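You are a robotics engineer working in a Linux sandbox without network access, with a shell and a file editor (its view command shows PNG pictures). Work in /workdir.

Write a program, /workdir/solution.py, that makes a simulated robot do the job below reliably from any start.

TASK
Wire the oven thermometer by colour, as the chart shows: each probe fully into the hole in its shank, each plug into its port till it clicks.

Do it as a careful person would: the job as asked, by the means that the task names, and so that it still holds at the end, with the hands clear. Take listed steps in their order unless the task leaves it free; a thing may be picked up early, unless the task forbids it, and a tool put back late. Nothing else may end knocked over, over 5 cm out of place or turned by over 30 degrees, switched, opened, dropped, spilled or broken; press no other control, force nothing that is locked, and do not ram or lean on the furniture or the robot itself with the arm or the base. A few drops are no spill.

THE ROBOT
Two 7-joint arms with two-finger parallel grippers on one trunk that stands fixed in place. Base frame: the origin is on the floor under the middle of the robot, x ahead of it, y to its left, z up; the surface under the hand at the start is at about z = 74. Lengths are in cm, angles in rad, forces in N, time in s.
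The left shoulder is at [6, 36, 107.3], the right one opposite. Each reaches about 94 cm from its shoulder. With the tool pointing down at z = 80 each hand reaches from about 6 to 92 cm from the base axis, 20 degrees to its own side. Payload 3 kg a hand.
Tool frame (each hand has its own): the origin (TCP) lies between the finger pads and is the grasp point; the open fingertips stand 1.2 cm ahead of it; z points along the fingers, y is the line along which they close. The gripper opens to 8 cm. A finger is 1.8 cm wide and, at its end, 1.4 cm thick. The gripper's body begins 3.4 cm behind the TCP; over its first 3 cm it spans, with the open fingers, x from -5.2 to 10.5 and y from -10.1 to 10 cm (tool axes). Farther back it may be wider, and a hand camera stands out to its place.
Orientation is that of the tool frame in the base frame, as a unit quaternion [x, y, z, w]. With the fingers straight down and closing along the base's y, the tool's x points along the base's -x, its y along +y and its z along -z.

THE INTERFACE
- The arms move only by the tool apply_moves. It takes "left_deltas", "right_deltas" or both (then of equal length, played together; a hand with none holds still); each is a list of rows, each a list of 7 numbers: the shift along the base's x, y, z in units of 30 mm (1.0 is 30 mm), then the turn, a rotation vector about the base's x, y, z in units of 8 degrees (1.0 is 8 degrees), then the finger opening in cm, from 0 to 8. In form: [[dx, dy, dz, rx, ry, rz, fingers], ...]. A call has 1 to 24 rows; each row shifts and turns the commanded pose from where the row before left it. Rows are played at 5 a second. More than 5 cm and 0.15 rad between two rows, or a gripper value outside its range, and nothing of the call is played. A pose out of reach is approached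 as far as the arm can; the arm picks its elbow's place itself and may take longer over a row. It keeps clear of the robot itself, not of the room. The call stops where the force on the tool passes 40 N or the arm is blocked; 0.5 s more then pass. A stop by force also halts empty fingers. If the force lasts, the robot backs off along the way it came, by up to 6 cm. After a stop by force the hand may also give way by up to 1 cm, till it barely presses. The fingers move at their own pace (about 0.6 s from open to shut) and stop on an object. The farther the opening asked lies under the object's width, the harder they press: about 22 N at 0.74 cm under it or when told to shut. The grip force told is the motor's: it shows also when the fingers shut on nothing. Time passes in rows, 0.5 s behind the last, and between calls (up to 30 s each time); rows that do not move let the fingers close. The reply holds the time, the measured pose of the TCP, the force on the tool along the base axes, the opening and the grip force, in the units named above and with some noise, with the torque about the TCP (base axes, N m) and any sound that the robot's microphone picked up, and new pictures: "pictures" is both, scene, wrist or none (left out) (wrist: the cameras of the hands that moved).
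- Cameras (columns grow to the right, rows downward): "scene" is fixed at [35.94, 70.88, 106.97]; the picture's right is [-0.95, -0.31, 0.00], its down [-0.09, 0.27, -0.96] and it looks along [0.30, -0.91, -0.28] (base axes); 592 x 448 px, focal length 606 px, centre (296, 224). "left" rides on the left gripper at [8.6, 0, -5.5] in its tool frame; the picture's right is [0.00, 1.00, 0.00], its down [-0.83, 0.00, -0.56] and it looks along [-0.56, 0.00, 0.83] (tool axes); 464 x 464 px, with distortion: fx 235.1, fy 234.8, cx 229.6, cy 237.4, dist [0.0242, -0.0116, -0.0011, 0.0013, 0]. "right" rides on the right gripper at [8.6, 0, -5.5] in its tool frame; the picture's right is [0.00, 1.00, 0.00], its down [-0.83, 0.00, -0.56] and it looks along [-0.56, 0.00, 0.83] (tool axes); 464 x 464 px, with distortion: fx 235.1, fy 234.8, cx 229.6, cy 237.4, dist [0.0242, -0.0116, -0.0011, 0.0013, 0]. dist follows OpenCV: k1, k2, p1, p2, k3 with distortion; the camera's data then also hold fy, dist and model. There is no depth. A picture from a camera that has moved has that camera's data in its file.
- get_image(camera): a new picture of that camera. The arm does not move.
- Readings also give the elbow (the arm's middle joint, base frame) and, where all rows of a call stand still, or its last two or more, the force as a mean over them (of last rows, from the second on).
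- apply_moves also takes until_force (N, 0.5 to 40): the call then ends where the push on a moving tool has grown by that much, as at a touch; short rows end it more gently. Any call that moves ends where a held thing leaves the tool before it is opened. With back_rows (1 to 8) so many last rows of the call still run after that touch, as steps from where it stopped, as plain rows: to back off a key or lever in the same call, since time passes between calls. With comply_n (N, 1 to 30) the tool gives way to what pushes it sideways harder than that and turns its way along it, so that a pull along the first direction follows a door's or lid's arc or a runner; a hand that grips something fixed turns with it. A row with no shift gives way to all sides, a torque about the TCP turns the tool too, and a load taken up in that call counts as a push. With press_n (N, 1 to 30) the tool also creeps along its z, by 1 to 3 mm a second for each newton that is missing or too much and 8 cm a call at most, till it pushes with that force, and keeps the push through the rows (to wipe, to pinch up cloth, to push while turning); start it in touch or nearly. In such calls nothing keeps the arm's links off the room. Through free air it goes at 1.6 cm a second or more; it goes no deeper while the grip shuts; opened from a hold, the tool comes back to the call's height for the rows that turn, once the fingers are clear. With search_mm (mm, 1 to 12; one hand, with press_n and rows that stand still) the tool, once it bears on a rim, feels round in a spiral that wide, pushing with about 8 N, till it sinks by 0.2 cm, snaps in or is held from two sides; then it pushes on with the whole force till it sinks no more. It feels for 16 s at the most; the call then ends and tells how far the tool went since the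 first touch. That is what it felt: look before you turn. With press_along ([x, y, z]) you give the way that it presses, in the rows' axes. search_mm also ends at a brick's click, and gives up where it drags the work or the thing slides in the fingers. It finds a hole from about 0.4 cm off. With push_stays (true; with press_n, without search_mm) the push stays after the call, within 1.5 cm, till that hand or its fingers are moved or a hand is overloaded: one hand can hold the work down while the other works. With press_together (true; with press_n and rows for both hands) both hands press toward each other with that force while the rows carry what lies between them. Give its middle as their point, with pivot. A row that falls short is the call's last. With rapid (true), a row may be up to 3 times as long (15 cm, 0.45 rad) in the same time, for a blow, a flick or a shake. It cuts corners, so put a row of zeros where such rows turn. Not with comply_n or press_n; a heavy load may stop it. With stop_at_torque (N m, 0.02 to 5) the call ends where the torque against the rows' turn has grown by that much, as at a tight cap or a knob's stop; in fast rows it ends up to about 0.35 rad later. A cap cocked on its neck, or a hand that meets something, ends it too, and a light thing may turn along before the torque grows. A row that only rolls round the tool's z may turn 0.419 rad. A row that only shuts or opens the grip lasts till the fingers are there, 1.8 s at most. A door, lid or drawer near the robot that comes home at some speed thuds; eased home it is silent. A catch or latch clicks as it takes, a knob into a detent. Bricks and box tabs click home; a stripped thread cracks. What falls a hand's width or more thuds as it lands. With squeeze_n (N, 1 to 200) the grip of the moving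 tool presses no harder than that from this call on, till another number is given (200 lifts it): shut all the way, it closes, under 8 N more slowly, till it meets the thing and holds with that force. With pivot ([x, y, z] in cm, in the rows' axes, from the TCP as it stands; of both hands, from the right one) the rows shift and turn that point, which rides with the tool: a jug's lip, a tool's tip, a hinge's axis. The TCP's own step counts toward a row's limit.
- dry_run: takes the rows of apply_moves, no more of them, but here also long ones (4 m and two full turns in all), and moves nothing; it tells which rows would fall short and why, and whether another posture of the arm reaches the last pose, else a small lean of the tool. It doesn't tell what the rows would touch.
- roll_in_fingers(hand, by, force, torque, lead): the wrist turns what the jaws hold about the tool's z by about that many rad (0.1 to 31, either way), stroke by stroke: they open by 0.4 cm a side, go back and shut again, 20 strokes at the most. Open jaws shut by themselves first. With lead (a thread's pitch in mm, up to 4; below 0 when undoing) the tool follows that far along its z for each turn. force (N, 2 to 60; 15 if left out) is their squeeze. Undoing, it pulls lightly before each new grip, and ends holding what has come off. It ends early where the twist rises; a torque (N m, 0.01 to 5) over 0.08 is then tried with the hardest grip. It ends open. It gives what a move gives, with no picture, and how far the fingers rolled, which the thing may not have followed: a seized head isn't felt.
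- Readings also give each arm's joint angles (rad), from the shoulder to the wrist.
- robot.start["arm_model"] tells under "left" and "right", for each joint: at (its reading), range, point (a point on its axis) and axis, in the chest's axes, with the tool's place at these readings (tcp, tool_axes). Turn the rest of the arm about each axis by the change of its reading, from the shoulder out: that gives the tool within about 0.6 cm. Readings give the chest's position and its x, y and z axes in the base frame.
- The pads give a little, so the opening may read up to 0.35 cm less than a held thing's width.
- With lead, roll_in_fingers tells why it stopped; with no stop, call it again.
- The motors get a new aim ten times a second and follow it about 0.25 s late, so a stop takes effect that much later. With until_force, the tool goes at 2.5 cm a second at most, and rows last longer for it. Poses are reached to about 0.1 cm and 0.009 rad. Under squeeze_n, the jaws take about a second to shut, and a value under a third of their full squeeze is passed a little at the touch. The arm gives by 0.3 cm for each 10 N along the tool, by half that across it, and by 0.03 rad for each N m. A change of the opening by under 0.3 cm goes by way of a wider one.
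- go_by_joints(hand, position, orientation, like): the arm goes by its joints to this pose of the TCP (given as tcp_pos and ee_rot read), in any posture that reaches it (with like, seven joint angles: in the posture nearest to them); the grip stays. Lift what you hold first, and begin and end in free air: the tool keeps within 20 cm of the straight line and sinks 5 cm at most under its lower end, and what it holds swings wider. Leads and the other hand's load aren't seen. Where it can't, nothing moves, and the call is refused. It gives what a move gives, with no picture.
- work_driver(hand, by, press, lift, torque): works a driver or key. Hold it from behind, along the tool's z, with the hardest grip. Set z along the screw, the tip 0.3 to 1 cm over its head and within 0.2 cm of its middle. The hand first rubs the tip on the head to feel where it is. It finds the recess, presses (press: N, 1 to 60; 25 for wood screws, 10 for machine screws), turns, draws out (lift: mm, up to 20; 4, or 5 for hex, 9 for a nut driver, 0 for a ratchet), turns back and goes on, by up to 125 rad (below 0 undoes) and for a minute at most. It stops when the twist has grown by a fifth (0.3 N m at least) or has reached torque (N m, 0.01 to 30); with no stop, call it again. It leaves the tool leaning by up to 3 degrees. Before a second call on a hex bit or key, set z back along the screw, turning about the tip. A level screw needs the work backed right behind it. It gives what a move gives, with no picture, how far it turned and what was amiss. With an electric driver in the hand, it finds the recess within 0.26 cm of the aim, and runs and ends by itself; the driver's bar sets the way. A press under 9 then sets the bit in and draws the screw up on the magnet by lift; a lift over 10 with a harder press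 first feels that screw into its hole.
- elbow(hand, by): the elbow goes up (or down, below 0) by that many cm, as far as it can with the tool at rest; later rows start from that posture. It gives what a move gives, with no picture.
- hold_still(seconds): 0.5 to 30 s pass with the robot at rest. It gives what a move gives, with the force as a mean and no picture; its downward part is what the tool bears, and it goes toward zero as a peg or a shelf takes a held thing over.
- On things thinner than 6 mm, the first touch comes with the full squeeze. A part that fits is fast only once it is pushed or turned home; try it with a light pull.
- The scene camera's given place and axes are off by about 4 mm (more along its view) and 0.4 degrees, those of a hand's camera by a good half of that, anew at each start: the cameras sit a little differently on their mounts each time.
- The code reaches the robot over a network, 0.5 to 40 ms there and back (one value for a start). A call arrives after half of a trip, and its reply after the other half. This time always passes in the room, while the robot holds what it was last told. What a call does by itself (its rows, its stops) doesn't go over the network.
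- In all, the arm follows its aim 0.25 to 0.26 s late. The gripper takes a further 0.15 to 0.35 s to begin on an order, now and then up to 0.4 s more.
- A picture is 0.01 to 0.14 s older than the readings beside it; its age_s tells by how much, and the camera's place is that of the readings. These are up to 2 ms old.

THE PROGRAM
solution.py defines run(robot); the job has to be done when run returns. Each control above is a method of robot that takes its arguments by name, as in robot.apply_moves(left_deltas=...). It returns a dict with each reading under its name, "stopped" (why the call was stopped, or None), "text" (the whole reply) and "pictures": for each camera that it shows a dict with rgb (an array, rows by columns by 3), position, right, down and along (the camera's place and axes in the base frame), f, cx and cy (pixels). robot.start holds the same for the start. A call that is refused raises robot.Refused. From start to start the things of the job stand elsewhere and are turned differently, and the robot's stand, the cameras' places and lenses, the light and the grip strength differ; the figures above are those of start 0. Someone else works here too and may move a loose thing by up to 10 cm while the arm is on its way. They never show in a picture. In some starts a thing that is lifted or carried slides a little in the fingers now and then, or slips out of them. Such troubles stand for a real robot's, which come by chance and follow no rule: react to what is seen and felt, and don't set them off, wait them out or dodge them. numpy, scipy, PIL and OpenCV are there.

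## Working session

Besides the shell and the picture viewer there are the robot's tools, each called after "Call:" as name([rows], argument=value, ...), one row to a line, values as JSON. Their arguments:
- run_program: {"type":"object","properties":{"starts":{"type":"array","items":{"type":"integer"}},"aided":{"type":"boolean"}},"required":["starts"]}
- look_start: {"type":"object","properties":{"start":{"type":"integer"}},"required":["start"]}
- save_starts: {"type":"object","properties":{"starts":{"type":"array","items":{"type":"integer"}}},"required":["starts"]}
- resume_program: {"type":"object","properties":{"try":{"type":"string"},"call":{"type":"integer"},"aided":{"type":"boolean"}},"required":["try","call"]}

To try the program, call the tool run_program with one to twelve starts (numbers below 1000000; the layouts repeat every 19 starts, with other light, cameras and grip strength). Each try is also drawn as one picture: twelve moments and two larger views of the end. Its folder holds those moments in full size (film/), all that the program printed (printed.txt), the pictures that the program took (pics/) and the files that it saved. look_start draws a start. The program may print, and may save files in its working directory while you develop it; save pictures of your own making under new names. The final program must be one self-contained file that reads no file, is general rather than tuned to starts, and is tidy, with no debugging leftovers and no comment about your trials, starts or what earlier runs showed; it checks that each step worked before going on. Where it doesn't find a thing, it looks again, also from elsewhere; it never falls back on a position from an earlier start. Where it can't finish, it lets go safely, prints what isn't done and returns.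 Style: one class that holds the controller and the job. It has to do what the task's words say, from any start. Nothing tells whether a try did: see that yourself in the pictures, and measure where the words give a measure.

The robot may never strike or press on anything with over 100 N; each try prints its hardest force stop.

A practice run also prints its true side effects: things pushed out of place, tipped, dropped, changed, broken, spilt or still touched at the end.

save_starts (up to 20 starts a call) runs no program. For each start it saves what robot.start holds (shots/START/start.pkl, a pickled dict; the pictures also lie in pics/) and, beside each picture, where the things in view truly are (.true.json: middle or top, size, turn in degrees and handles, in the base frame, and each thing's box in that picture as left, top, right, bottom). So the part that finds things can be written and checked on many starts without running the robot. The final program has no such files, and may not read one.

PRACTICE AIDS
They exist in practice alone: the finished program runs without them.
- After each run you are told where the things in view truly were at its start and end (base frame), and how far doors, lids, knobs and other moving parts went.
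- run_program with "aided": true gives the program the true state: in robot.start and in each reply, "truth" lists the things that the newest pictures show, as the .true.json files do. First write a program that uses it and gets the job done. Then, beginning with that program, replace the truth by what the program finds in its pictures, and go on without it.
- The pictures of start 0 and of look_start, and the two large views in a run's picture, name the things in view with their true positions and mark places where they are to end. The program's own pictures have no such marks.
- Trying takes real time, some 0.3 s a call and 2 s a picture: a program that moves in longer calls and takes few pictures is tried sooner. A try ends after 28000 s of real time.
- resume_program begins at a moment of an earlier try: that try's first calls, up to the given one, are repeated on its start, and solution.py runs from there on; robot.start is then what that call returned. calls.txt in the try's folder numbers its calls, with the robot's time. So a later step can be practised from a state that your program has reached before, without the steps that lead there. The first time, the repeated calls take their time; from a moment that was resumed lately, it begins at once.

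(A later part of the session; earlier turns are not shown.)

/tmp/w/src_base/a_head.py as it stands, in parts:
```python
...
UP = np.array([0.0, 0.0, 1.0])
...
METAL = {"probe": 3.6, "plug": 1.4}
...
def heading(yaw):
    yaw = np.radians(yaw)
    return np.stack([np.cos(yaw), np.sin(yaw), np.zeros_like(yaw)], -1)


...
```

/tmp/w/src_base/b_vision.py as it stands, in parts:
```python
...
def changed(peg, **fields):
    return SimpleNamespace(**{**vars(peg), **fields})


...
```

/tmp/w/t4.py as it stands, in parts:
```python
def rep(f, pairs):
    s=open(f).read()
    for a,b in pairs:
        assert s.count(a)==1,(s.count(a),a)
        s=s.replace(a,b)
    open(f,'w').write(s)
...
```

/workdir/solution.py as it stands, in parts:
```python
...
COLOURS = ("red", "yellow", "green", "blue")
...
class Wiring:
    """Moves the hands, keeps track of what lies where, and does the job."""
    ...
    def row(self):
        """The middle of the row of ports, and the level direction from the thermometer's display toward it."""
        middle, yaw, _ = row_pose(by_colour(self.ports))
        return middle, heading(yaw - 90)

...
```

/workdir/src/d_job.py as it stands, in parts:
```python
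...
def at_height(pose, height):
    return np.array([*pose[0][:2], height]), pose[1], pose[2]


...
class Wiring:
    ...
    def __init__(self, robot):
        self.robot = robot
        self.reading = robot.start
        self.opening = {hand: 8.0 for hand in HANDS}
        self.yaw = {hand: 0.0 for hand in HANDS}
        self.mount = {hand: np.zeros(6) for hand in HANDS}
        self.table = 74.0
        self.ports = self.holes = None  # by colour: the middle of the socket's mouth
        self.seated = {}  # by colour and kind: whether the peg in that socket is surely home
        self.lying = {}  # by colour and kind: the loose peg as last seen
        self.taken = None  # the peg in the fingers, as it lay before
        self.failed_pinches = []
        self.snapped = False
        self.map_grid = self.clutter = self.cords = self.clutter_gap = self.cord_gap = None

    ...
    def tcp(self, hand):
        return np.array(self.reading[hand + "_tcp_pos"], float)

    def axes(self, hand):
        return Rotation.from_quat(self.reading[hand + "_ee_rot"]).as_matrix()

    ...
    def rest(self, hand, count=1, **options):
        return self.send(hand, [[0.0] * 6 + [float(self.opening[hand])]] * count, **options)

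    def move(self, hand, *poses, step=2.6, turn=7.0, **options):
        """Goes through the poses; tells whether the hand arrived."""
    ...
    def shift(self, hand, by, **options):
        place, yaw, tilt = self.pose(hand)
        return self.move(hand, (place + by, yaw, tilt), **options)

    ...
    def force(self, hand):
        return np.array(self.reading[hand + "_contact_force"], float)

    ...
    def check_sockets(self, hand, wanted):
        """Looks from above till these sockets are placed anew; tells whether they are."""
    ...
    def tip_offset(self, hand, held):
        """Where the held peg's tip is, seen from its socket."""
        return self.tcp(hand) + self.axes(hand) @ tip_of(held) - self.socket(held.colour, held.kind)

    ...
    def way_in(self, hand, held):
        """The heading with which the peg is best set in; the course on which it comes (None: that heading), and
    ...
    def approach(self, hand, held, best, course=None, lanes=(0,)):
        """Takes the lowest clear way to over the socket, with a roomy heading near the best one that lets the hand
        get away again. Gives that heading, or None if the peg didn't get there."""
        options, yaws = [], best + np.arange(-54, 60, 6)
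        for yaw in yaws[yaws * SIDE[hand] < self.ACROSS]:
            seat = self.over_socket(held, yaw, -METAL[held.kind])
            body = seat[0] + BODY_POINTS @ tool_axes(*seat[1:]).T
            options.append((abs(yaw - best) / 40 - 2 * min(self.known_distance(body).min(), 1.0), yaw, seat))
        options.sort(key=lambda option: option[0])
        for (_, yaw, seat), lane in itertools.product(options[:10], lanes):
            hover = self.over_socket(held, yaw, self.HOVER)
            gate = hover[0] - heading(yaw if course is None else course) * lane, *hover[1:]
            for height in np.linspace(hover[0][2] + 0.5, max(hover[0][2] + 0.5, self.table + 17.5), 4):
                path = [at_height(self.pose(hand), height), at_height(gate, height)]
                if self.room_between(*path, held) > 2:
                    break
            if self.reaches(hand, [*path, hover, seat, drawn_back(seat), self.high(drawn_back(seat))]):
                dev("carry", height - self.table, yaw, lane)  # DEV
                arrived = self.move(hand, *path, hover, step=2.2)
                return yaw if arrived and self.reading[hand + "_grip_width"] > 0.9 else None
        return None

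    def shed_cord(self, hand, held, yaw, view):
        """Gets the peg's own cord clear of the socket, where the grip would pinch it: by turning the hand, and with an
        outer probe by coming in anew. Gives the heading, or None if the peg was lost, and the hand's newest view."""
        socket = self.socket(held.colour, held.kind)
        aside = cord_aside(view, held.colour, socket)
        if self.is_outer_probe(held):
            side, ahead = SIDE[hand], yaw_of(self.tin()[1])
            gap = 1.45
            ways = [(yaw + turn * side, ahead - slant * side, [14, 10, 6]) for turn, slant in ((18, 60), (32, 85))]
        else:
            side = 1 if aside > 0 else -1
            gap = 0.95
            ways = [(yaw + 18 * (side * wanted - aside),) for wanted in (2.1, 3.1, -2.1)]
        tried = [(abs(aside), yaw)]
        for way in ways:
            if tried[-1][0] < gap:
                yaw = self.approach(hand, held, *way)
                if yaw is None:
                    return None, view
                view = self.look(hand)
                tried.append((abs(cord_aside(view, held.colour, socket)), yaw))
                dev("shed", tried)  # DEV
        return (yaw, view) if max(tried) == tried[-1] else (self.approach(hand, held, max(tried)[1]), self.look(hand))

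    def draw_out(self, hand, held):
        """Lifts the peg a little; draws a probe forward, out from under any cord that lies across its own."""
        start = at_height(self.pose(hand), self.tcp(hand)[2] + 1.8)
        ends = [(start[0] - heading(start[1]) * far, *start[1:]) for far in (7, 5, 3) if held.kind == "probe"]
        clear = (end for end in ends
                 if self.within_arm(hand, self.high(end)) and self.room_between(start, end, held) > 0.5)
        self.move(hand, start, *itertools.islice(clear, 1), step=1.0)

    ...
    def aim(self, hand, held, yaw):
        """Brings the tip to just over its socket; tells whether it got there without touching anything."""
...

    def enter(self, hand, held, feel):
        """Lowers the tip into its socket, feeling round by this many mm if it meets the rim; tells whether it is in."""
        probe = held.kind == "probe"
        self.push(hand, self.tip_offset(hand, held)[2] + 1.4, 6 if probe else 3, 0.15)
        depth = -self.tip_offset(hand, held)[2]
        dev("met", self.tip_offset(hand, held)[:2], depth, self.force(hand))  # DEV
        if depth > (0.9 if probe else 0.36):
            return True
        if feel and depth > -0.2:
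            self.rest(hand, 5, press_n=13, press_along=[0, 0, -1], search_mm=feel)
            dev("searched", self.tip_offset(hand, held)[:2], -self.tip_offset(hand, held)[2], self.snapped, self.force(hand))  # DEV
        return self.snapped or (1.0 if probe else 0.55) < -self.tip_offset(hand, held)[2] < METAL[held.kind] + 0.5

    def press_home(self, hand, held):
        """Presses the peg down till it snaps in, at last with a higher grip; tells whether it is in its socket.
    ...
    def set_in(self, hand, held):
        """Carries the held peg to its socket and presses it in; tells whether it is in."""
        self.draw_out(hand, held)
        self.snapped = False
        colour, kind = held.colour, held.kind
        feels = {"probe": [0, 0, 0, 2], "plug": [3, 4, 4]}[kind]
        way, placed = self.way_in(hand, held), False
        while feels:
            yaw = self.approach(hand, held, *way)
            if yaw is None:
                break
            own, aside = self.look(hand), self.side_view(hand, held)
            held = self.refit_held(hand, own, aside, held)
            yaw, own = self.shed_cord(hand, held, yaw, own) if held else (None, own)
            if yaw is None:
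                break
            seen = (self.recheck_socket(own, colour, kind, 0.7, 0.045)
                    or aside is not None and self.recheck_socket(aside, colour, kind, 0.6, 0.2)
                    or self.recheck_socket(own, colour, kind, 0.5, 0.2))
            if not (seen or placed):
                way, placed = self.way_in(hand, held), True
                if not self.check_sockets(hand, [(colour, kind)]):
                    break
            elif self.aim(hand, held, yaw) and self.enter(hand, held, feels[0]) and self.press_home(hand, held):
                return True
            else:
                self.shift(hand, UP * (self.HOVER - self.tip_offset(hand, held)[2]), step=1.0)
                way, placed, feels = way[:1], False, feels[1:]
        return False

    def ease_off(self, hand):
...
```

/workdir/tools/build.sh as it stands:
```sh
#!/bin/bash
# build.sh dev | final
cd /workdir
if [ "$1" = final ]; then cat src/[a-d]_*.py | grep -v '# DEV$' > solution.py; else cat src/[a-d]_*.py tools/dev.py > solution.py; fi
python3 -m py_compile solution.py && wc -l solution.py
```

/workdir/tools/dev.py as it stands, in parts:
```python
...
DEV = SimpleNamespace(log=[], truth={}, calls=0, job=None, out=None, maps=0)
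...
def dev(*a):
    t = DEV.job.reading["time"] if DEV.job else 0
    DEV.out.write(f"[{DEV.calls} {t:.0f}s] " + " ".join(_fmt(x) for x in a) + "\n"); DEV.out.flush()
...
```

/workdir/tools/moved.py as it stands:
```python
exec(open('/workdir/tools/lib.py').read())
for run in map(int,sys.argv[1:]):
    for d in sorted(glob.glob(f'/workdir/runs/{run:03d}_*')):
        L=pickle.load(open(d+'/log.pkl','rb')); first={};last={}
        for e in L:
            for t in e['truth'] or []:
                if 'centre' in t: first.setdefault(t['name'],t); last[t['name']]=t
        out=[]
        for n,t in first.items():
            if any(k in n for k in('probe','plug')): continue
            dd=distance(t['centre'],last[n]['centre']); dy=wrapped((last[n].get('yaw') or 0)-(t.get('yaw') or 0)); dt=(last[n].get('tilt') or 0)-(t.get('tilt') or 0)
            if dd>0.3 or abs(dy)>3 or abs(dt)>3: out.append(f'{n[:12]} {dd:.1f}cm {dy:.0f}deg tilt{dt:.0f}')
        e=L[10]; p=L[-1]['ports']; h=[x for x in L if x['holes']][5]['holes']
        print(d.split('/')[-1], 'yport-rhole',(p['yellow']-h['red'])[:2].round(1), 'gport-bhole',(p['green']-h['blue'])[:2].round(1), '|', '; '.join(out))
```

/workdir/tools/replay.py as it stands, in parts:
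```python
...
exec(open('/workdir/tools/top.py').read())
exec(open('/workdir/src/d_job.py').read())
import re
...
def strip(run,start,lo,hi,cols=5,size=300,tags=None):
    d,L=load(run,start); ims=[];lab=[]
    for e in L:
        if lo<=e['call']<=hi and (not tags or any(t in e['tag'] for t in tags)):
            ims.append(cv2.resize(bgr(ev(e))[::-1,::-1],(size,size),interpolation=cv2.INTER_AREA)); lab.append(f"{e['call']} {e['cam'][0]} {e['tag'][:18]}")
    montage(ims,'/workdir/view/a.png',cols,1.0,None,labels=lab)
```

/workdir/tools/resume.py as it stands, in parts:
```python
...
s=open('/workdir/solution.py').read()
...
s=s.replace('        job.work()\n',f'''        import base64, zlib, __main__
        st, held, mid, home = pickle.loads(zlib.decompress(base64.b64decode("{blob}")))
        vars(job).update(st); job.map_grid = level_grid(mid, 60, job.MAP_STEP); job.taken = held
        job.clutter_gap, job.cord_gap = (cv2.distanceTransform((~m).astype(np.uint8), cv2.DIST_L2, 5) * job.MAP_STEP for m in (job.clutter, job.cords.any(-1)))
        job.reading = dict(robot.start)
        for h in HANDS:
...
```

```bash
cd /workdir && cat > /tmp/w/u2.py <<'EOF'
exec(open('/tmp/w/t4.py').read().split("rep('/workdir/src/b_vision.py'")[0])
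rep('/workdir/src/d_job.py',[
('''        self.taken = None  # the peg in the fingers, as it lay before
''','''        self.taken = None  # the peg in the fingers, as it lay before
        self.gate = None  # the pose from which that peg came down its lane to the socket
'''),
('''                dev("carry", height - self.table, yaw, lane)  # DEV
''','''                dev("carry", height - self.table, yaw, lane)  # DEV
                self.gate = path[-1] if lane else self.gate
'''),
('''    def shed_cord(self, hand, held, yaw, view):
''','''    def back_out(self, hand):
        """Takes the held peg back down the lane by which it came, so that its cord catches on nothing."""
        if self.gate:
            self.move(hand, at_height(self.gate, max(self.gate[0][2], self.tcp(hand)[2])), step=2.2)
        self.gate = None

    def shed_cord(self, hand, held, yaw, view):
'''),
('''    def enter(self, hand, held, feel):
        """Lowers the tip into its socket, feeling round by this many mm if it meets the rim; tells whether it is in."""
''','''    def enter(self, hand, held):
        """Lowers the tip into its socket; tells whether it is in. Only a plug feels round if it meets the rim: the long
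        needle of a probe would turn in the fingers."""
'''),
('''        if feel and depth > -0.2:
            self.rest(hand, 5, press_n=13, press_along=[0, 0, -1], search_mm=feel)
            dev("searched", self.tip_offset(hand, held)[:2], -self.tip_offset(hand, held)[2], self.snapped, self.force(hand))  # DEV
        return self.snapped or (1.0 if probe else 0.55) < -self.tip_offset(hand, held)[2] < METAL[held.kind] + 0.5
''','''        if not probe and depth > -0.2:
            self.rest(hand, 5, press_n=13, press_along=[0, 0, -1], search_mm=3)
            dev("searched", self.tip_offset(hand, held)[:2], -self.tip_offset(hand, held)[2], self.snapped, self.force(hand))  # DEV
            return self.snapped or 0.55 < -self.tip_offset(hand, held)[2] < METAL["plug"] + 0.5
        return False
'''),
('''        """Carries the held peg to its socket and presses it in; tells whether it is in."""
        self.draw_out(hand, held)
        self.snapped = False
        colour, kind = held.colour, held.kind
        feels = {"probe": [0, 0, 0, 2], "plug": [3, 4, 4]}[kind]
        way, placed = self.way_in(hand, held), False
        while feels:
''','''        """Carries the held peg to its socket and presses it in; tells whether it is in. After a miss it aims a little
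        ahead or behind, where the cameras are least sure."""
        self.draw_out(hand, held)
        self.snapped, self.gate = False, None
        colour, kind = held.colour, held.kind
        nudges = {"probe": [0, 0.06, 0.2, -0.2, 0.12], "plug": [0, 0.15, -0.15]}[kind]
        way, placed = self.way_in(hand, held), False
        while nudges:
'''),
('''            if not (seen or placed):
                way, placed = self.way_in(hand, held), True
                if not self.check_sockets(hand, [(colour, kind)]):
                    break
            elif self.aim(hand, held, yaw) and self.enter(hand, held, feels[0]) and self.press_home(hand, held):
                return True
            else:
                self.shift(hand, UP * (self.HOVER - self.tip_offset(hand, held)[2]), step=1.0)
                way, placed, feels = way[:1], False, feels[1:]
        return False
''','''            nudged = changed(held, shoulder=held.shoulder - nudges[0] * heading(yaw) @ self.axes(hand))
            if not (seen or placed):
                self.back_out(hand)
                way, placed = self.way_in(hand, held), True
                if not self.check_sockets(hand, [(colour, kind)]):
                    break
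            elif self.aim(hand, nudged, yaw) and self.enter(hand, nudged) and self.press_home(hand, nudged):
                return True
            else:
                self.shift(hand, UP * (self.HOVER - self.tip_offset(hand, held)[2]), step=1.0)
                way, placed, nudges = way[:1], False, nudges[1:]
        self.back_out(hand)
        return False
''')])
EOF
python3 /tmp/w/u2.py && tools/build.sh dev && cat > /tmp/w/g2.py <<'EOF'
import glob,re,collections,sys
C=collections.Counter()
for d in sorted(glob.glob('/workdir/runs/02[789]_*')+glob.glob('/workdir/runs/03[06]_*')+glob.glob('/workdir/runs/041_*')):
    seq=[]
    for l in open(d+'/dev.txt'):
        w=l.split()
        if len(w)<3: continue
        if w[2] in('met','searched'): seq.append(w[2][0]+','.join(re.findall(r'-?\d+\.?\d*',l.split('] ',1)[1])[:3]))
        if w[2]=='RESULT':
            if w[4]=='plug':
                n=len([s for s in seq if s[0]=='m']); C[n]+=1
                if n!=1 or 'False' in l: print(d[-12:],w[3],seq,w[5:])
            seq=[]
print(sorted(C.items()))
EOF
python3 /tmp/w/g2.py; cat tools/resume.py; cat tools/drop.py | head -30
```

```text
1672 solution.py
/027_start50 green ['m0.01,0.08,0.13', 's0.01,0.1,1.14'] ['True', 'False']
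/027_start60 blue ['m0.,-0.,0.07', 's-0.08,-0.08,0.96'] ['True', 'False']
/028_start73 blue [] ['False', 'False']
/029_start59 blue ['m0.03,0.01,-0.11', 's-0.18,-0.17,0.73'] ['True', 'False']
030_start203 green ['m-0.03,0.03,0.01', 's-0.01,-0.3,0.11'] ['False', 'False']
030_start208 red ['m0.03,-0.01,0.05', 's-0.22,-0.19,0.33'] ['False', 'False']
036_start234 yellow ['m-0.,0.05,0.44'] ['True', 'False']
036_start249 yellow ['m-0.01,0.03,0.43'] ['True', 'False']
041_start241 yellow ['m-0.04,0.04,0.46'] ['True', 'False']
041_start244 red ['m0.04,-0.04,0.16', 's-0.02,-0.02,0.33', 'm0.02,-0.01,0.32', 's-0.01,-0.02,1.40'] ['True', 'True']
[(0, 1), (1, 288), (2, 1)]
# resume.py RUN START CALL 'code': dev build whose run() restores the logged state and executes code (job, held = last held peg)
import sys; A=sys.argv[1:]
exec(open('/workdir/tools/replay.py').read())
import base64,zlib,subprocess
d,L=load(int(A[0]),int(A[1])); call=int(A[2]); J,e=job_at(L,call)
st={k:v for k,v in vars(J).items() if k not in('robot','reading','map_grid','clutter_gap','cord_gap')}
st['mount']={h:[x for x in L if x['cam']==h][-1]['mount'] for h in HANDS}
W=[x for x in L if 'watch' in x]; w=min(W,key=lambda x:abs(x['call']-call))
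hand=other_hand(w['cam']); held=in_tool(w['watch'],np.array(w['read'][hand+'_tcp_pos']),Rotation.from_quat(w['read'][hand+'_ee_rot']).as_matrix())
S0=pickle.load(open('/workdir/shots/0/start.pkl','rb'))
blob=base64.b64encode(zlib.compress(pickle.dumps((st,held,J.map_grid[240,240],{h:S0[h+'_joint angles'] for h in HANDS})))).decode()
subprocess.run(['/workdir/tools/build.sh','dev'])
s=open('/workdir/solution.py').read()
code='\n'.join('        '+l for l in A[3].split('\n'))
s=s.replace('        job.work()\n',f'''        import base64, zlib, __main__
        st, held, mid, home = pickle.loads(zlib.decompress(base64.b64decode("{blob}")))
        vars(job).update(st); job.map_grid = level_grid(mid, 60, job.MAP_STEP); job.taken = held
        job.clutter_gap, job.cord_gap = (cv2.distanceTransform((~m).astype(np.uint8), cv2.DIST_L2, 5) * job.MAP_STEP for m in (job.clutter, job.cords.any(-1)))
        job.reading = dict(robot.start)
        for h in HANDS:
            job.opening[h] = 0.0 if job.reading[h + "_finger_force"] > 5 else round(job.reading[h + "_grip_width"], 1) - 0.1; robot.start[h + "_joint angles"] = home[h]
        globals()["CAP"] += job.reading["time"]
{code}
''')
open('/workdir/solution.py','w').write(s)

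# ======================================================================== practice only: let a carried peg fall
_send = Wiring.send
DEV.carries = 0
def _drop_send(self, hand, rows, **options):
    if sys._getframe(2).f_code.co_name == "approach" and len(rows) > 8:
        DEV.carries += 1
        if not hasattr(DEV, "chance"):
            DEV.chance = np.random.default_rng(int(abs(self.row()[0].sum()) * 1000))
            DEV.drops = {int(DEV.chance.integers(1, 5)), int(DEV.chance.integers(6, 10))}
        if DEV.carries in DEV.drops:
            k = int(DEV.chance.integers(2, len(rows)))
            _send(self, hand, rows[:k], **options)
            dev("DROP", hand, k, len(rows), self.tcp(hand))
            _send(self, hand, [[0.0] * 6 + [4.0]] * 6)
            _send(self, hand, [[0.0] * 6 + [0.0]] * 3)
            self.reading["stopped"] = "the held thing left the tool"
            return self.reading
    return _send(self, hand, rows, **options)
Wiring.send = _drop_send
```

```bash
cd /workdir && cat > tools/abort.py <<'EOF'

# ======================================================================== practice only: give up the first setting-in of some pegs
_refit = Wiring.refit_held
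DEV.aborted = set()
def _abort_refit(self, hand, own, aside, held):
    key = held.colour, held.kind
    if not hasattr(DEV, "wanted"):
        chance = np.random.default_rng(int(abs(self.row()[0].sum()) * 1000))
        DEV.wanted = {("yellow", "probe"), ("green", "probe"), (COLOURS[chance.choice([0, 3])], "probe"), (COLOURS[chance.integers(4)], "plug")}
    if key in DEV.wanted and key not in DEV.aborted:
        DEV.aborted.add(key); dev("ABORT", key)
        return None
    return _refit(self, hand, own, aside, held)
Wiring.refit_held = _abort_refit
EOF
tools/build.sh dev && cat tools/abort.py >> solution.py
```

```text
1672 solution.py
```

Call:
run_program(starts=[254,255,256,257,258,259,260,261], aided=true)

```text
start 254: the program ran to its end; ended at 871 s after 490 calls; force stops 0; side effects: raw shank blue tipped; picture: runs/042_start254/film.png
truly, at the start (base frame, cm): red probe lead middle [61.9, 24.0, 74.2]; red plug middle [47.0, 23.3, 74.6], turned 114.0 degrees; red probe middle [50.1, 20.2, 74.6], turned 114.0 degrees; yellow probe lead middle [59.6, 5.7, 74.2]; yellow plug middle [48.3, 5.8, 74.6], turned 61.0 degrees; yellow probe middle [47.7, 1.6, 74.6], turned 61.0 degrees; green probe lead middle [66.2, -28.0, 74.2]; green plug middle [51.6, -26.4, 74.6], turned 91.0 degrees; green probe middle [53.3, -30.4, 74.6], turned 91.0 degrees; blue probe lead middle [72.2, -37.3, 74.2]; blue plug middle [57.5, -38.3, 74.6], turned 101.0 degrees; blue probe middle [59.8, -41.9, 74.6], turned 101.0 degrees; oven thermometer middle [52.9, -10.9, 75.6], turned -90.0 degrees; blue-tied lamb shank middle [69.7, -18.9, 77.2], turned 3.0 degrees; red-tied lamb shank middle [68.6, 1.4, 77.2], turned 3.0 degrees; green-tied lamb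 shank middle [69.3, -12.1, 77.2], turned 3.0 degrees
truly, at the end (base frame, cm): red probe lead middle [63.3, 3.0, 80.3]; red plug middle [54.6, -6.3, 78.3], turned -152.0 degrees; red probe middle [65.2, 1.2, 80.6], turned 104.0 degrees; yellow probe lead middle [56.6, -8.9, 79.7]; yellow plug middle [54.6, -9.4, 78.7], turned -122.0 degrees; yellow probe middle [65.8, -5.5, 80.6], turned 144.0 degrees; green probe lead middle [64.1, -18.1, 80.9]; green plug middle [54.6, -12.5, 78.3], turned 152.0 degrees; green probe middle [66.2, -12.5, 80.6], turned 161.0 degrees; blue probe lead middle [64.4, -23.6, 80.1]; blue plug middle [54.6, -15.6, 78.3], turned -29.0 degrees; blue probe middle [64.9, -24.0, 77.6], turned 166.0 degrees; red tomato half middle [53.5, 35.3, 75.7], turned 90.0 degrees; yellow tomato half middle [60.1, 35.3, 75.7], turned 90.0 degrees; goat cheese round middle [66.8, 35.3, 75.7], turned -120.0 degrees; slate board middle [63.5, 38.7, 74.3], turned -90.0 degrees
Not done: the blue probe snapped home, but was not seen standing at the end; the yellow plug is in, but may not be fully home.

start 255: the program ran to its end; ended at 1025 s after 575 calls; force stops 0; side effects: none; picture: runs/042_start255/film.png
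truly, at the start (base frame, cm): red probe lead middle [59.7, 35.0, 74.2]; red plug middle [44.9, 33.8, 74.6], turned 116.0 degrees; red probe middle [48.1, 30.9, 74.6], turned 116.0 degrees; yellow probe lead middle [61.7, 22.7, 74.2]; yellow plug middle [47.0, 22.5, 74.6], turned 98.0 degrees; yellow probe middle [49.1, 18.8, 74.6], turned 98.0 degrees; green probe lead middle [57.0, -14.0, 74.2]; green plug middle [43.9, -7.3, 74.6], turned 89.0 degrees; green probe middle [45.4, -11.4, 74.6], turned 88.0 degrees; blue probe lead middle [57.4, -29.7, 74.2]; blue plug middle [44.6, -22.3, 74.6], turned 67.0 degrees; blue probe middle [44.6, -26.6, 74.6], turned 67.0 degrees; red-tied lamb shank middle [67.6, 10.8, 77.2], turned 1.0 degrees; red tomato half middle [53.5, 45.3, 75.7], turned 90.0 degrees; oven thermometer middle [52.4, 2.7, 75.6], turned -88.0 degrees; yellow tomato half middle [60.1, 45.3, 75.7], turned 90.0 degrees
truly, at the end (base frame, cm): red probe lead middle [59.6, 9.2, 80.9]; red plug middle [54.4, 7.7, 78.3], turned -169.0 degrees; red probe middle [64.5, 10.7, 80.6], turned 104.0 degrees; yellow probe lead middle [55.5, 3.0, 81.5]; yellow plug middle [54.0, 4.5, 78.4], turned -142.0 degrees; yellow probe middle [64.6, 3.9, 80.6], turned 7.0 degrees; green probe lead middle [60.9, -6.7, 81.6]; green plug middle [53.7, 1.5, 78.3], turned 143.0 degrees; green probe middle [64.8, -2.9, 80.6], turned 65.0 degrees; blue probe lead middle [63.1, -8.3, 80.2]; blue plug middle [53.2, -1.6, 78.3], turned -35.0 degrees; blue probe middle [64.7, -9.7, 80.6], turned 97.0 degrees; red tomato half middle [53.5, 45.3, 75.7], turned 90.0 degrees; yellow tomato half middle [60.1, 45.3, 75.7], turned 90.0 degrees; goat cheese round middle [66.8, 45.3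, 75.7], turned -120.0 degrees; slate board middle [63.5, 48.7, 74.3], turned -90.0 degrees
Not done: the yellow plug is in, but may not be fully home.

start 256: the program ran to its end; ended at 863 s after 484 calls; force stops 0; side effects: none; picture: runs/042_start256/film.png
truly, at the start (base frame, cm): red probe lead middle [76.8, 25.2, 74.2]; red plug middle [62.0, 25.5, 74.6], turned 96.0 degrees; red probe middle [64.1, 21.6, 74.6], turned 96.0 degrees; yellow probe lead middle [66.6, 13.4, 74.2]; yellow plug middle [53.7, 17.1, 74.6], turned 61.0 degrees; yellow probe middle [53.2, 12.9, 74.6], turned 61.0 degrees; green probe lead middle [59.4, -18.5, 74.3]; green plug middle [46.9, -14.0, 74.6], turned 120.0 degrees; green probe middle [50.3, -16.7, 74.6], turned 120.0 degrees; blue probe lead middle [60.9, -37.6, 74.2]; blue plug middle [48.8, -29.9, 74.6], turned 55.0 degrees; blue probe middle [47.8, -34.1, 74.6], turned 55.0 degrees; red-tied lamb shank middle [68.8, 6.5, 77.2], turned 1.0 degrees; yellow-tied lamb shank middle [68.9, -0.3, 77.2], turned 1.0 degrees; goat cheese round middle [66.8, 40.3, 75.7], turned -120.0 degrees; blue-tied lamb shank middle [69.2, -13.9, 77.2], turned 1.0 degrees
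truly, at the end (base frame, cm): red probe lead middle [64.4, 6.7, 81.4]; red plug middle [54.4, 1.3, 78.3], turned -65.0 degrees; red probe middle [65.7, 6.4, 80.6], turned 86.0 degrees; yellow probe lead middle [60.8, 4.4, 79.7]; yellow plug middle [54.5, -1.8, 78.3], turned -64.0 degrees; yellow probe middle [65.8, -0.4, 80.6], turned 143.0 degrees; green probe lead middle [63.5, -12.2, 81.7]; green plug middle [54.5, -4.9, 78.3], turned 149.0 degrees; green probe middle [65.8, -7.2, 80.6], turned 71.0 degrees; blue probe lead middle [65.0, -13.4, 81.1]; blue plug middle [54.5, -8.1, 78.3], turned -29.0 degrees; blue probe middle [66.0, -14.0, 80.6], turned 102.0 degrees; slate board middle [63.5, 43.7, 74.3], turned -90.0 degrees; goat cheese round middle [73.5, 40.3, 75.7], turned 140.0 degrees; green tea towel middle [38.8, -59.1, 76.0], its own corners [[39.5, -44.9, 74.1], [31.2, -58.7, 74.1], [48.4, -67.7, 74.1], [42.0, -51.0, 74.3]], 23% lying open; blue-tied lamb shank middle [69.1, -13.8, 77.2], turned 2.0 degrees
Done: all four probes and plugs are in.

start 257: the program ran to its end; ended at 694 s after 382 calls; force stops 0; side effects: none; picture: runs/042_start257/film.png
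truly, at the start (base frame, cm): red probe lead middle [60.3, 32.9, 74.2]; red plug middle [47.5, 40.3, 74.6], turned 67.0 degrees; red probe middle [47.4, 35.9, 74.6], turned 67.0 degrees; yellow probe lead middle [59.3, 24.3, 74.3]; yellow plug middle [46.0, 24.2, 74.6], turned 89.0 degrees; yellow probe middle [47.6, 20.2, 74.6], turned 89.0 degrees; green probe lead middle [62.7, -5.2, 74.2]; green plug middle [48.0, -5.8, 74.6], turned 116.0 degrees; green probe middle [51.2, -8.7, 74.6], turned 116.0 degrees; blue probe lead middle [63.0, -13.2, 74.2]; blue plug middle [48.3, -14.2, 74.6], turned 101.0 degrees; blue probe middle [50.6, -17.8, 74.6], turned 101.0 degrees; blue-tied lamb shank middle [73.4, 0.5, 77.2], turned -5.0 degrees; green-tied lamb shank middle [74.1, 7.2, 77.2], turned -5.0 degrees; oven thermometer middle [58.2, 11.0, 75.6], turned -90.0 degrees; red tomato half middle [58.5, 55.3, 75.7], turned 90.0 degrees
truly, at the end (base frame, cm): red probe lead middle [67.4, 24.3, 80.0]; red plug middle [60.1, 15.7, 78.3], turned -35.0 degrees; red probe middle [72.1, 20.9, 80.6], turned 135.0 degrees; yellow probe lead middle [69.9, 13.2, 79.6]; yellow plug middle [60.1, 12.6, 78.3], turned -89.0 degrees; yellow probe middle [71.6, 14.1, 80.6], turned 68.0 degrees; green probe lead middle [68.1, 2.2, 81.8]; green plug middle [60.0, 9.5, 78.3], turned 70.0 degrees; green probe middle [71.0, 7.4, 80.6], turned 62.0 degrees; blue probe lead middle [68.9, -1.3, 80.0]; blue plug middle [60.0, 6.4, 78.3], turned -27.0 degrees; blue probe middle [70.3, 0.6, 80.6], turned 63.0 degrees; red tomato half middle [58.5, 55.3, 75.7], turned 90.0 degrees; yellow tomato half middle [65.1, 55.3, 75.7], turned 90.0 degrees; yellow tomato half middle [58.5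, 62.1, 75.7], turned 90.0 degrees; red tomato half middle [65.1, 62.1, 75.7], turned 90.0 degrees
Done: all four probes and plugs are in.

start 258: the program ran to its end; ended at 874 s after 484 calls; force stops 0; side effects: none; picture: runs/042_start258/film.png
truly, at the start (base frame, cm): red probe lead middle [53.4, 22.8, 74.2]; red plug middle [41.7, 21.5, 74.6], turned 68.0 degrees; red probe middle [41.7, 17.2, 74.6], turned 68.0 degrees; yellow probe lead middle [68.0, 23.8, 74.2]; yellow plug middle [53.3, 25.2, 74.6], turned 92.0 degrees; yellow probe middle [55.1, 21.2, 74.6], turned 92.0 degrees; green probe lead middle [52.3, -12.4, 74.2]; green plug middle [39.4, -5.3, 74.6], turned 86.0 degrees; green probe middle [40.7, -9.4, 74.6], turned 86.0 degrees; blue probe lead middle [56.9, -34.5, 74.2]; blue plug middle [44.0, -27.3, 74.6], turned 68.0 degrees; blue probe middle [44.0, -31.6, 74.6], turned 68.0 degrees; red-tied lamb shank middle [69.1, 9.7, 77.2], turned -3.0 degrees; oven thermometer middle [52.0, -1.1, 75.6], turned -94.0 degrees; yellow-tied lamb shank middle [68.7, 2.9, 77.2], turned -3.0 degrees; green-tied lamb shank middle [68.3, -3.9, 77.2], turned -3.0 degrees
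truly, at the end (base frame, cm): red probe lead middle [59.4, 12.4, 79.8]; red plug middle [53.7, 3.4, 78.3], turned 30.0 degrees; red probe middle [65.9, 9.8, 80.6], turned 110.0 degrees; yellow probe lead middle [63.3, 3.2, 79.7]; yellow plug middle [53.4, 0.3, 78.3], turned -152.0 degrees; yellow probe middle [65.6, 3.0, 80.6], turned 142.0 degrees; green probe lead middle [62.4, -8.6, 81.7]; green plug middle [53.2, -2.8, 78.3], turned 91.0 degrees; green probe middle [65.2, -3.8, 80.6], turned 90.0 degrees; blue probe lead middle [62.1, -9.4, 80.8]; blue plug middle [52.9, -5.9, 78.3], turned 123.0 degrees; blue probe middle [64.9, -10.6, 80.6], turned 90.0 degrees; red tomato half middle [53.5, 45.3, 75.7], turned 90.0 degrees; yellow tomato half middle [60.1, 45.3, 75.7], turned 90.0 degrees; goat cheese round middle [66.8, 45.3, 75.7], turned -120.0 degrees; yellow tomato half middle [53.5, 52.1, 75.7], turned 90.0 degrees
Done: all four probes and plugs are in.

start 259: the program ran to its end; ended at 845 s after 459 calls; force stops 0; side effects: none; picture: runs/042_start259/film.png
truly, at the start (base frame, cm): red probe lead middle [58.9, 29.8, 74.2]; red plug middle [44.4, 32.3, 74.6], turned 88.0 degrees; red probe middle [45.8, 28.2, 74.6], turned 88.0 degrees; yellow probe lead middle [71.9, 24.6, 74.2]; yellow plug middle [57.2, 25.7, 74.6], turned 93.0 degrees; yellow probe middle [59.0, 21.8, 74.6], turned 93.0 degrees; green probe lead middle [57.9, -5.7, 74.2]; green plug middle [45.1, 1.5, 74.6], turned 85.0 degrees; green probe middle [46.3, -2.6, 74.6], turned 85.0 degrees; blue probe lead middle [66.4, -13.9, 74.2]; blue plug middle [51.7, -14.9, 74.6], turned 121.0 degrees; blue probe middle [55.2, -17.4, 74.6], turned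 121.0 degrees; blue-tied lamb shank middle [74.3, -4.1, 77.2], turned 0.0 degrees; red tomato half middle [58.5, 50.3, 75.7], turned 90.0 degrees; green-tied lamb shank middle [74.3, 2.7, 77.2], turned 0.0 degrees; yellow tomato half middle [65.1, 50.3, 75.7], turned 90.0 degrees
truly, at the end (base frame, cm): red probe lead middle [66.7, 18.5, 80.0]; red plug middle [59.6, 9.1, 78.3], turned 26.0 degrees; red probe middle [71.2, 16.3, 80.6], turned 122.0 degrees; yellow probe lead middle [67.4, 14.8, 81.3]; yellow plug middle [60.1, 6.0, 78.3], turned 4.0 degrees; yellow probe middle [71.1, 9.4, 80.6], turned 117.0 degrees; green probe lead middle [68.9, -3.0, 81.3]; green plug middle [60.5, 2.9, 78.3], turned 61.0 degrees; green probe middle [71.2, 2.6, 80.6], turned 53.0 degrees; blue probe lead middle [68.3, -6.0, 80.6]; blue plug middle [60.9, -0.1, 78.3], turned -121.0 degrees; blue probe middle [71.1, -4.3, 80.6], turned 66.0 degrees; red tomato half middle [58.5, 50.3, 75.7], turned 90.0 degrees; yellow tomato half middle [65.1, 50.3, 75.7], turned 90.0 degrees; yellow tomato half middle [58.5, 57.1, 75.7], turned 90.0 degrees; green tea towel middle [43.8, -49.1, 76.0], its own corners [[44.5, -34.9, 74.1], [36.2, -48.7, 74.1], [53.4, -57.7, 74.1], [47.0, -41.0, 74.3]], 23% lying open
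Done: all four probes and plugs are in.

start 260: the program ran to its end; ended at 904 s after 502 calls; force stops 0; side effects: none; picture: runs/042_start260/film.png
truly, at the start (base frame, cm): red probe lead middle [81.5, 22.8, 74.2]; red plug middle [71.0, 33.1, 74.6], turned 52.0 degrees; red probe middle [69.7, 29.0, 74.6], turned 51.0 degrees; yellow probe lead middle [70.3, 14.9, 76.0]; yellow plug middle [57.2, 20.1, 74.6], turned 73.0 degrees; yellow probe middle [57.6, 15.8, 74.6], turned 73.0 degrees; green probe lead middle [76.5, -17.3, 74.2]; green plug middle [63.8, -9.9, 74.6], turned 70.0 degrees; green probe middle [63.9, -14.2, 74.6], turned 70.0 degrees; blue probe lead middle [63.9, -33.7, 74.2]; blue plug middle [52.9, -23.9, 74.6], turned 55.0 degrees; blue probe middle [52.0, -28.1, 74.6], turned 55.0 degrees; red tomato half middle [63.5, 45.3, 75.7], turned 90.0 degrees; yellow tomato half middle [70.1, 45.3, 75.7], turned 90.0 degrees; blue-tied lamb shank middle [79.3, -9.1, 77.2], turned 0.0 degrees; oven thermometer middle [64.5, 3.2, 75.6], turned -88.0 degrees
truly, at the end (base frame, cm): red probe lead middle [75.7, 11.5, 81.3]; red plug middle [66.1, 7.8, 78.3], turned -152.0 degrees; red probe middle [76.2, 11.2, 80.6], turned 86.0 degrees; yellow probe lead middle [73.1, 1.0, 80.7]; yellow plug middle [66.2, 4.7, 78.3], turned -154.0 degrees; yellow probe middle [76.3, 4.5, 80.6], turned 50.0 degrees; green probe lead middle [74.2, -7.5, 82.0]; green plug middle [66.3, 1.6, 78.3], turned 64.0 degrees; green probe middle [76.2, -2.3, 80.6], turned 34.0 degrees; blue probe lead middle [72.2, -8.9, 80.0]; blue plug middle [66.4, -1.5, 78.3], turned -26.0 degrees; blue probe middle [76.1, -9.1, 80.6], turned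 74.0 degrees; yellow tomato half middle [70.1, 45.3, 75.7], turned 90.0 degrees; green tea towel middle [48.8, -54.1, 76.0], its own corners [[49.5, -39.9, 74.1], [41.2, -53.7, 74.1], [58.4, -62.7, 74.1], [52.0, -46.0, 74.3]], 23% lying open; slate board middle [73.5, 48.7, 74.3], turned -90.0 degrees; goat cheese round middle [76.8, 45.3, 75.7], turned -120.0 degrees
Done: all four probes and plugs are in.

start 261: the program ran to its end; ended at 809 s after 438 calls; force stops 0; side effects: none; picture: runs/042_start261/film.png
truly, at the start (base frame, cm): red probe lead middle [55.9, 20.6, 74.2]; red plug middle [44.9, 30.4, 74.6], turned 56.0 degrees; red probe middle [43.9, 26.2, 74.6], turned 56.0 degrees; yellow probe lead middle [63.8, 16.4, 74.3]; yellow plug middle [49.5, 18.2, 74.6], turned 82.0 degrees; yellow probe middle [50.6, 14.0, 74.6], turned 82.0 degrees; green probe lead middle [52.3, -12.2, 74.2]; green plug middle [39.0, -10.0, 74.6], turned 121.0 degrees; green probe middle [42.4, -12.6, 74.6], turned 121.0 degrees; blue probe lead middle [57.8, -30.9, 74.2]; blue plug middle [43.8, -26.3, 74.6], turned 79.0 degrees; blue probe middle [44.6, -30.6, 74.6], turned 79.0 degrees; red-tied lamb shank middle [68.2, 9.2, 77.2], turned 2.0 degrees; oven thermometer middle [52.4, -0.5, 75.6], turned -80.0 degrees; blue-tied lamb shank middle [68.8, -11.2, 77.2], turned 2.0 degrees; yellow-tied lamb shank middle [68.4, 2.4, 77.2], turned 2.0 degrees
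truly, at the end (base frame, cm): red probe lead middle [60.0, 12.5, 80.0]; red plug middle [52.8, 4.3, 78.4], turned -89.0 degrees; red probe middle [65.1, 9.0, 80.6], turned 163.0 degrees; yellow probe lead middle [61.4, 6.7, 82.1]; yellow plug middle [53.4, 1.3, 78.3], turned -62.0 degrees; yellow probe middle [65.2, 2.1, 80.6], turned 116.0 degrees; green probe lead middle [62.6, -8.7, 81.7]; green plug middle [53.9, -1.7, 78.3], turned 68.0 degrees; green probe middle [65.5, -4.6, 80.6], turned 82.0 degrees; blue probe lead middle [63.7, -10.2, 80.8]; blue plug middle [54.4, -4.8, 78.3], turned 64.0 degrees; blue probe middle [65.8, -11.4, 80.6], turned 64.0 degrees; red tomato half middle [53.5, 45.3, 75.7], turned 90.0 degrees; yellow tomato half middle [60.1, 45.3, 75.7], turned 90.0 degrees; goat cheese round middle [66.8, 45.3, 75.7], turned -120.0 degrees; yellow tomato half middle [53.5, 52.1, 75.7], turned 90.0 degrees
Done: all four probes and plugs are in.
```

```bash
cd /workdir; grep -v "crowding \[.*\] \[\|ease\|watch\|aimed\|held \|lift\|trace\|socket" runs/042_start254/dev.txt | cut -c1-150 | sed -n 25,140p
```

```text
[132 249s] pushed [-0.04 -0.02] 3.56 True [0.2 1.4 0. ]
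[135 253s] RESULT yellow probe True True
[140 264s] uncover blue ()
[144 271s] found blue probe 0 0.75 [ 59.08 -42.09  74.62] 11.94 err[-0.04 -0.05  0.02] tilt90 yaw101.0 crowding [0. 0. 0. 0.] flat True handy True
[150 279s] took 1.14 0.76 [1.48 0.05 2.82] [0.71 0.02 0.71] err[-0.04 -0.01  0.02] tilt90 yaw101.0
[152 282s] carry 17.08 7.36 13
[159 297s] ABORT (blue probe)
[165 312s] RESULT blue probe False False
[167 317s] uncover blue ()
[171 324s] found blue probe 0 0.79 [ 59.16 -45.4   74.62] 7.91 err[-0.05 -0.   -0.08] tilt90 yaw96.0 crowding [0.01 0.01 0.   0.  ] flat True handy Tr
[177 333s] took 1.25 0.76 [1.46 0.07 2.83] [0.7  0.03 0.71] err[-0.05  0.02 -0.08] tilt90 yaw97.0
[179 335s] carry 17.07 7.13 13
[191 357s] met [ 0.03 -0.  ] 1.35 [-1.2  0.9  1.8]
[192 360s] short right ([ 65.78 -19.48  82.01] 6.88 45.48) ([ 65.79 -19.43  83.05] 6.99 45.27) (0.63 0.68 -0.34 2.30 0.04 -0.57 0.29)
[192 360s] pushed [0.02 0.04] 3.46 True [-0.7  2.4  4.4]
[199 368s] RESULT blue probe True True
[201 371s] uncover green ((right blue plug))
[210 390s] relocate -1.30 ([ 55.99 -35.57  75.46] 53.78 0) ([ 59.47 -43.73  75.52] 75.00 0) True 1.17
[217 403s] uncover green ()
[221 410s] found green probe 0 0.93 [ 52.52 -30.41  74.62] 0.96 err[-0.08 -0.    0.02] tilt90 yaw91.0 crowding [0.03 0.04 0.05 0.04] flat True handy F
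[226 419s] relocate -2.10 ([ 54.62 -30.38  75.46] 0.96 0) ([ 53.66 -33.95  75.52] 15.00 0) True 1.12
[233 430s] found green probe 0 0.99 [ 51.59 -34.45  74.62] 14.50 err[-0.04  0.03  0.02] tilt90 yaw105.0 crowding [0.05 0.06 0.11 0.11] flat True handy
[238 436s] took 1.15 0.87 [ 1.44 -0.01  2.72] [ 0.71 -0.01  0.71] err[-0.07  0.04  0.02] tilt90 yaw105.0
[240 439s] carry 16.97 8.35 19
[247 456s] ABORT (green probe)
[253 470s] RESULT green probe False False
[255 474s] uncover green ()
[259 482s] found green probe 0 0.98 [ 53.65 -39.42  74.62] 36.36 err[-0.09 -0.01 -0.08] tilt90 yaw126.0 crowding [0.09 0.11 0.11 0.09] flat True handy
[264 488s] took 1.26 0.91 [ 1.5  -0.01  2.86] [ 0.71 -0.01  0.71] err[-0.01 -0.07 -0.08] tilt90 yaw126.0
[266 491s] carry 17.12 8.35 19
[269 498s] MOVED blue-tied lamb shank [-1.6 -1.8 -0.4]
[278 514s] met [ 0.05 -0.01] 1.40 [-1.2 -0.5  1.3]
[279 518s] pushed [ 0.03 -0.04] 3.60 True [-0.9 -0.5 -0.7]
[282 521s] RESULT green probe True True
[283 525s] posture right (1.61 0.62 -1.86 2.38 0.69 1.08 -0.69)
[288 535s] uncover yellow ()
[292 543s] found yellow plug 0 0.89 [45.04  2.19 74.62] 31.25 err[-0.02 -0.04  0.02] tilt90 yaw-60.0 crowding [0.06 0.07 0.07 0.07] flat True handy Tr
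[297 549s] took 1.14 0.96 [0.61 0.02 1.91] [0.71 0.02 0.71] err[-0.06 -0.02  0.02] tilt90 yaw-60.0
[299 550s] carry 10.89 -62 5
[306 564s] ABORT (yellow plug)
[313 580s] RESULT yellow plug False False
[315 584s] uncover yellow ()
[319 591s] found yellow plug 0 0.93 [47.25  8.08 74.62] 4.67 err[ 0.05 -0.03  0.02] tilt90 yaw-85.0 crowding [0.07 0.07 0.07 0.04] flat True handy Tru
[324 597s] took 1.15 0.99 [ 0.62 -0.04  2.09] [ 0.71 -0.02  0.71] err[ 0.02 -0.06  0.02] tilt90 yaw-85.0
[326 598s] carry 11.02 -62 5
[334 611s] carry 11.02 -24.20 0
[336 614s] shed ((0.00 -62) (1.10 -24.20))
[341 620s] met [-0.03  0.02] 0.49 [ 0.3 -1.  -2.2]
[342 623s] pushed [ 0.15 -0.09] 0.98 False [1.  0.4 2.3]
[343 625s] pushed [ 0.11 -0.03] 1.02 False [1.5 0.1 2.4]
[344 627s] short left ([53.82 -8.98 78.2 ] -24.26 45.67) ([53.82 -9.04 79.41] -24.25 46.37) (0.92 0.84 0.04 2.01 0.74 -0.59 -0.29)
[344 627s] pushed [ 0.15 -0.09] 1.08 False [-1.1  3.4 23.3]
[354 637s] short left ([53.62 -8.82 78.19] -24.32 45.15) ([53.72 -9.01 79.54] -24.19 46.61) (0.94 0.84 0.01 2.03 0.70 -0.59 -0.24)
[354 637s] regripped [ 0.06 -0.09 -0.94] False [-0.8  3.6 23.7]
[362 645s] RESULT yellow plug True False
[364 650s] uncover red ()
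[368 657s] found red plug 0 0.92 [46.32 25.28 74.62] -19.78 err[-0.04  0.01  0.02] tilt90 yaw-110.0 crowding [0. 0. 0. 0.] flat True handy False
[373 666s] relocate -1.30 ([47.55 24.84 75.46] -19.78 0) ([46.9  21.18 75.52] -15.00 0) True 1.12
[380 678s] found red plug 0 0.99 [45.5  21.46 74.62] -14.86 err[-0.03 -0.03  0.02] tilt90 yaw-105.0 crowding [0. 0. 0. 0.] flat True handy True
[385 684s] took 1.14 1.00 [ 0.62 -0.05  1.96] [ 0.71 -0.02  0.71] err[-0.03 -0.05  0.02] tilt90 yaw-105.0
[387 684s] carry 10.93 -62 5
[397 702s] met [-0.01 -0.02] 0.40 [ 0.4  0.6 -1.3]
[398 705s] pushed [-0.05 -0.02] 1.37 True [-0.1  0.8  0.9]
[401 709s] RESULT red plug True True
[406 719s] uncover green ()
[410 725s] found green plug 0 0.95 [ 51.86 -25.95  74.62] 51.41 err[-0.06 -0.09 -0.18] tilt83 yaw141.0 crowding [0.03 0.04 0.05 0.06] flat True handy 
[415 735s] relocate -1.30 ([ 52.67 -24.93  75.46] 51.41 0) ([ 53.4  -30.23  75.52] 75.00 0) True 1.16
[422 748s] found green plug 0 0.97 [ 53.13 -31.17  74.62] 64.68 err[ 0.   -0.08  0.02] tilt90 yaw155.0 crowding [0.02 0.04 0.06 0.07] flat True handy 
[427 753s] took 1.16 0.99 [ 0.68 -0.05  2.01] [ 0.7  -0.02  0.71] err[-0.03 -0.07  0.02] tilt90 yaw155.0
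[429 754s] carry 11.01 62 5
[440 772s] met [-0.03  0.  ] 0.43 [ 0.6 -0.9 -0.4]
[441 774s] pushed [ 0.01 -0.01] 1.35 True [ 1.9  0.1 -0.6]
[444 778s] RESULT green plug True True
[448 788s] found blue plug 0 0.82 [ 59.19 -44.99  74.62] 72.49 err[ 0.02 -0.04  0.02] tilt90 yaw-18.0 crowding [0.   0.   0.   0.01] flat True handy T
[453 795s] took 1.17 0.81 [0.65 0.05 1.91] [0.71 0.02 0.71] err[-0.05 -0.07 -0.18] tilt91 yaw-18.0
[455 796s] carry 10.91 62 5
[465 813s] met [-0. -0.] 0.53 [-0.4 -0.9 -2.6]
[466 816s] pushed [ 0.03 -0.03] 1.38 True [-0.4 -0.6  0.1]
[469 820s] RESULT blue plug True True
[471 823s] review ((blue probe))
[472 827s] posture right (-2.15 0.37 2.01 2.41 -0.42 0.94 0.14)
[475 835s] review ((blue probe))
[478 842s] review ((blue probe))
[481 848s] review ((blue probe))
[484 856s] review ((blue probe))
[487 864s] review ((blue probe))
[490 871s] end cpu 32.63
```

```bash
cd /workdir && python3 tools/moved.py 42 2>&1 | cut -c1-200 | tail -12
```

```text
042_start254 yport-rhole [-10.9 -10.6] gport-bhole [-12.    6.7] | blue-tied la 2.4cm -8deg tilt83; red-tied lam 0.2cm -4deg tilt0
042_start255 yport-rhole [-10.6  -6.6] gport-bhole [-10.9  10.8] | oven thermom 0.6cm -9deg tilt0; blue-tied la 0.4cm 5deg tilt0
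042_start256 yport-rhole [-11.1  -8.1] gport-bhole [-11.3   9.3] | 
042_start257 yport-rhole [-12.2  -8.4] gport-bhole [-10.3   8.9] | 
042_start258 yport-rhole [-12.2  -9.5] gport-bhole [-11.7   7.7] | oven thermom 0.4cm 0deg tilt0
042_start259 yport-rhole [-11.1 -10.2] gport-bhole [-10.7   7.1] | blue-tied la 0.2cm 4deg tilt0; yellow tomat 9.5cm 0deg tilt0
042_start260 yport-rhole [-10.1  -6.5] gport-bhole [-9.9 10.9] | 
042_start261 yport-rhole [-11.6  -7.6] gport-bhole [-11.6   9.7] | yellow-tied  0.1cm 5deg tilt0; oven thermom 0.5cm 0deg tilt0
```

```bash
cd /workdir && python3 - <<'EOF'
exec(open('/workdir/tools/replay.py').read())
strip(42,254,180,345,6,260)
EOF
```

```text
(no output)
```

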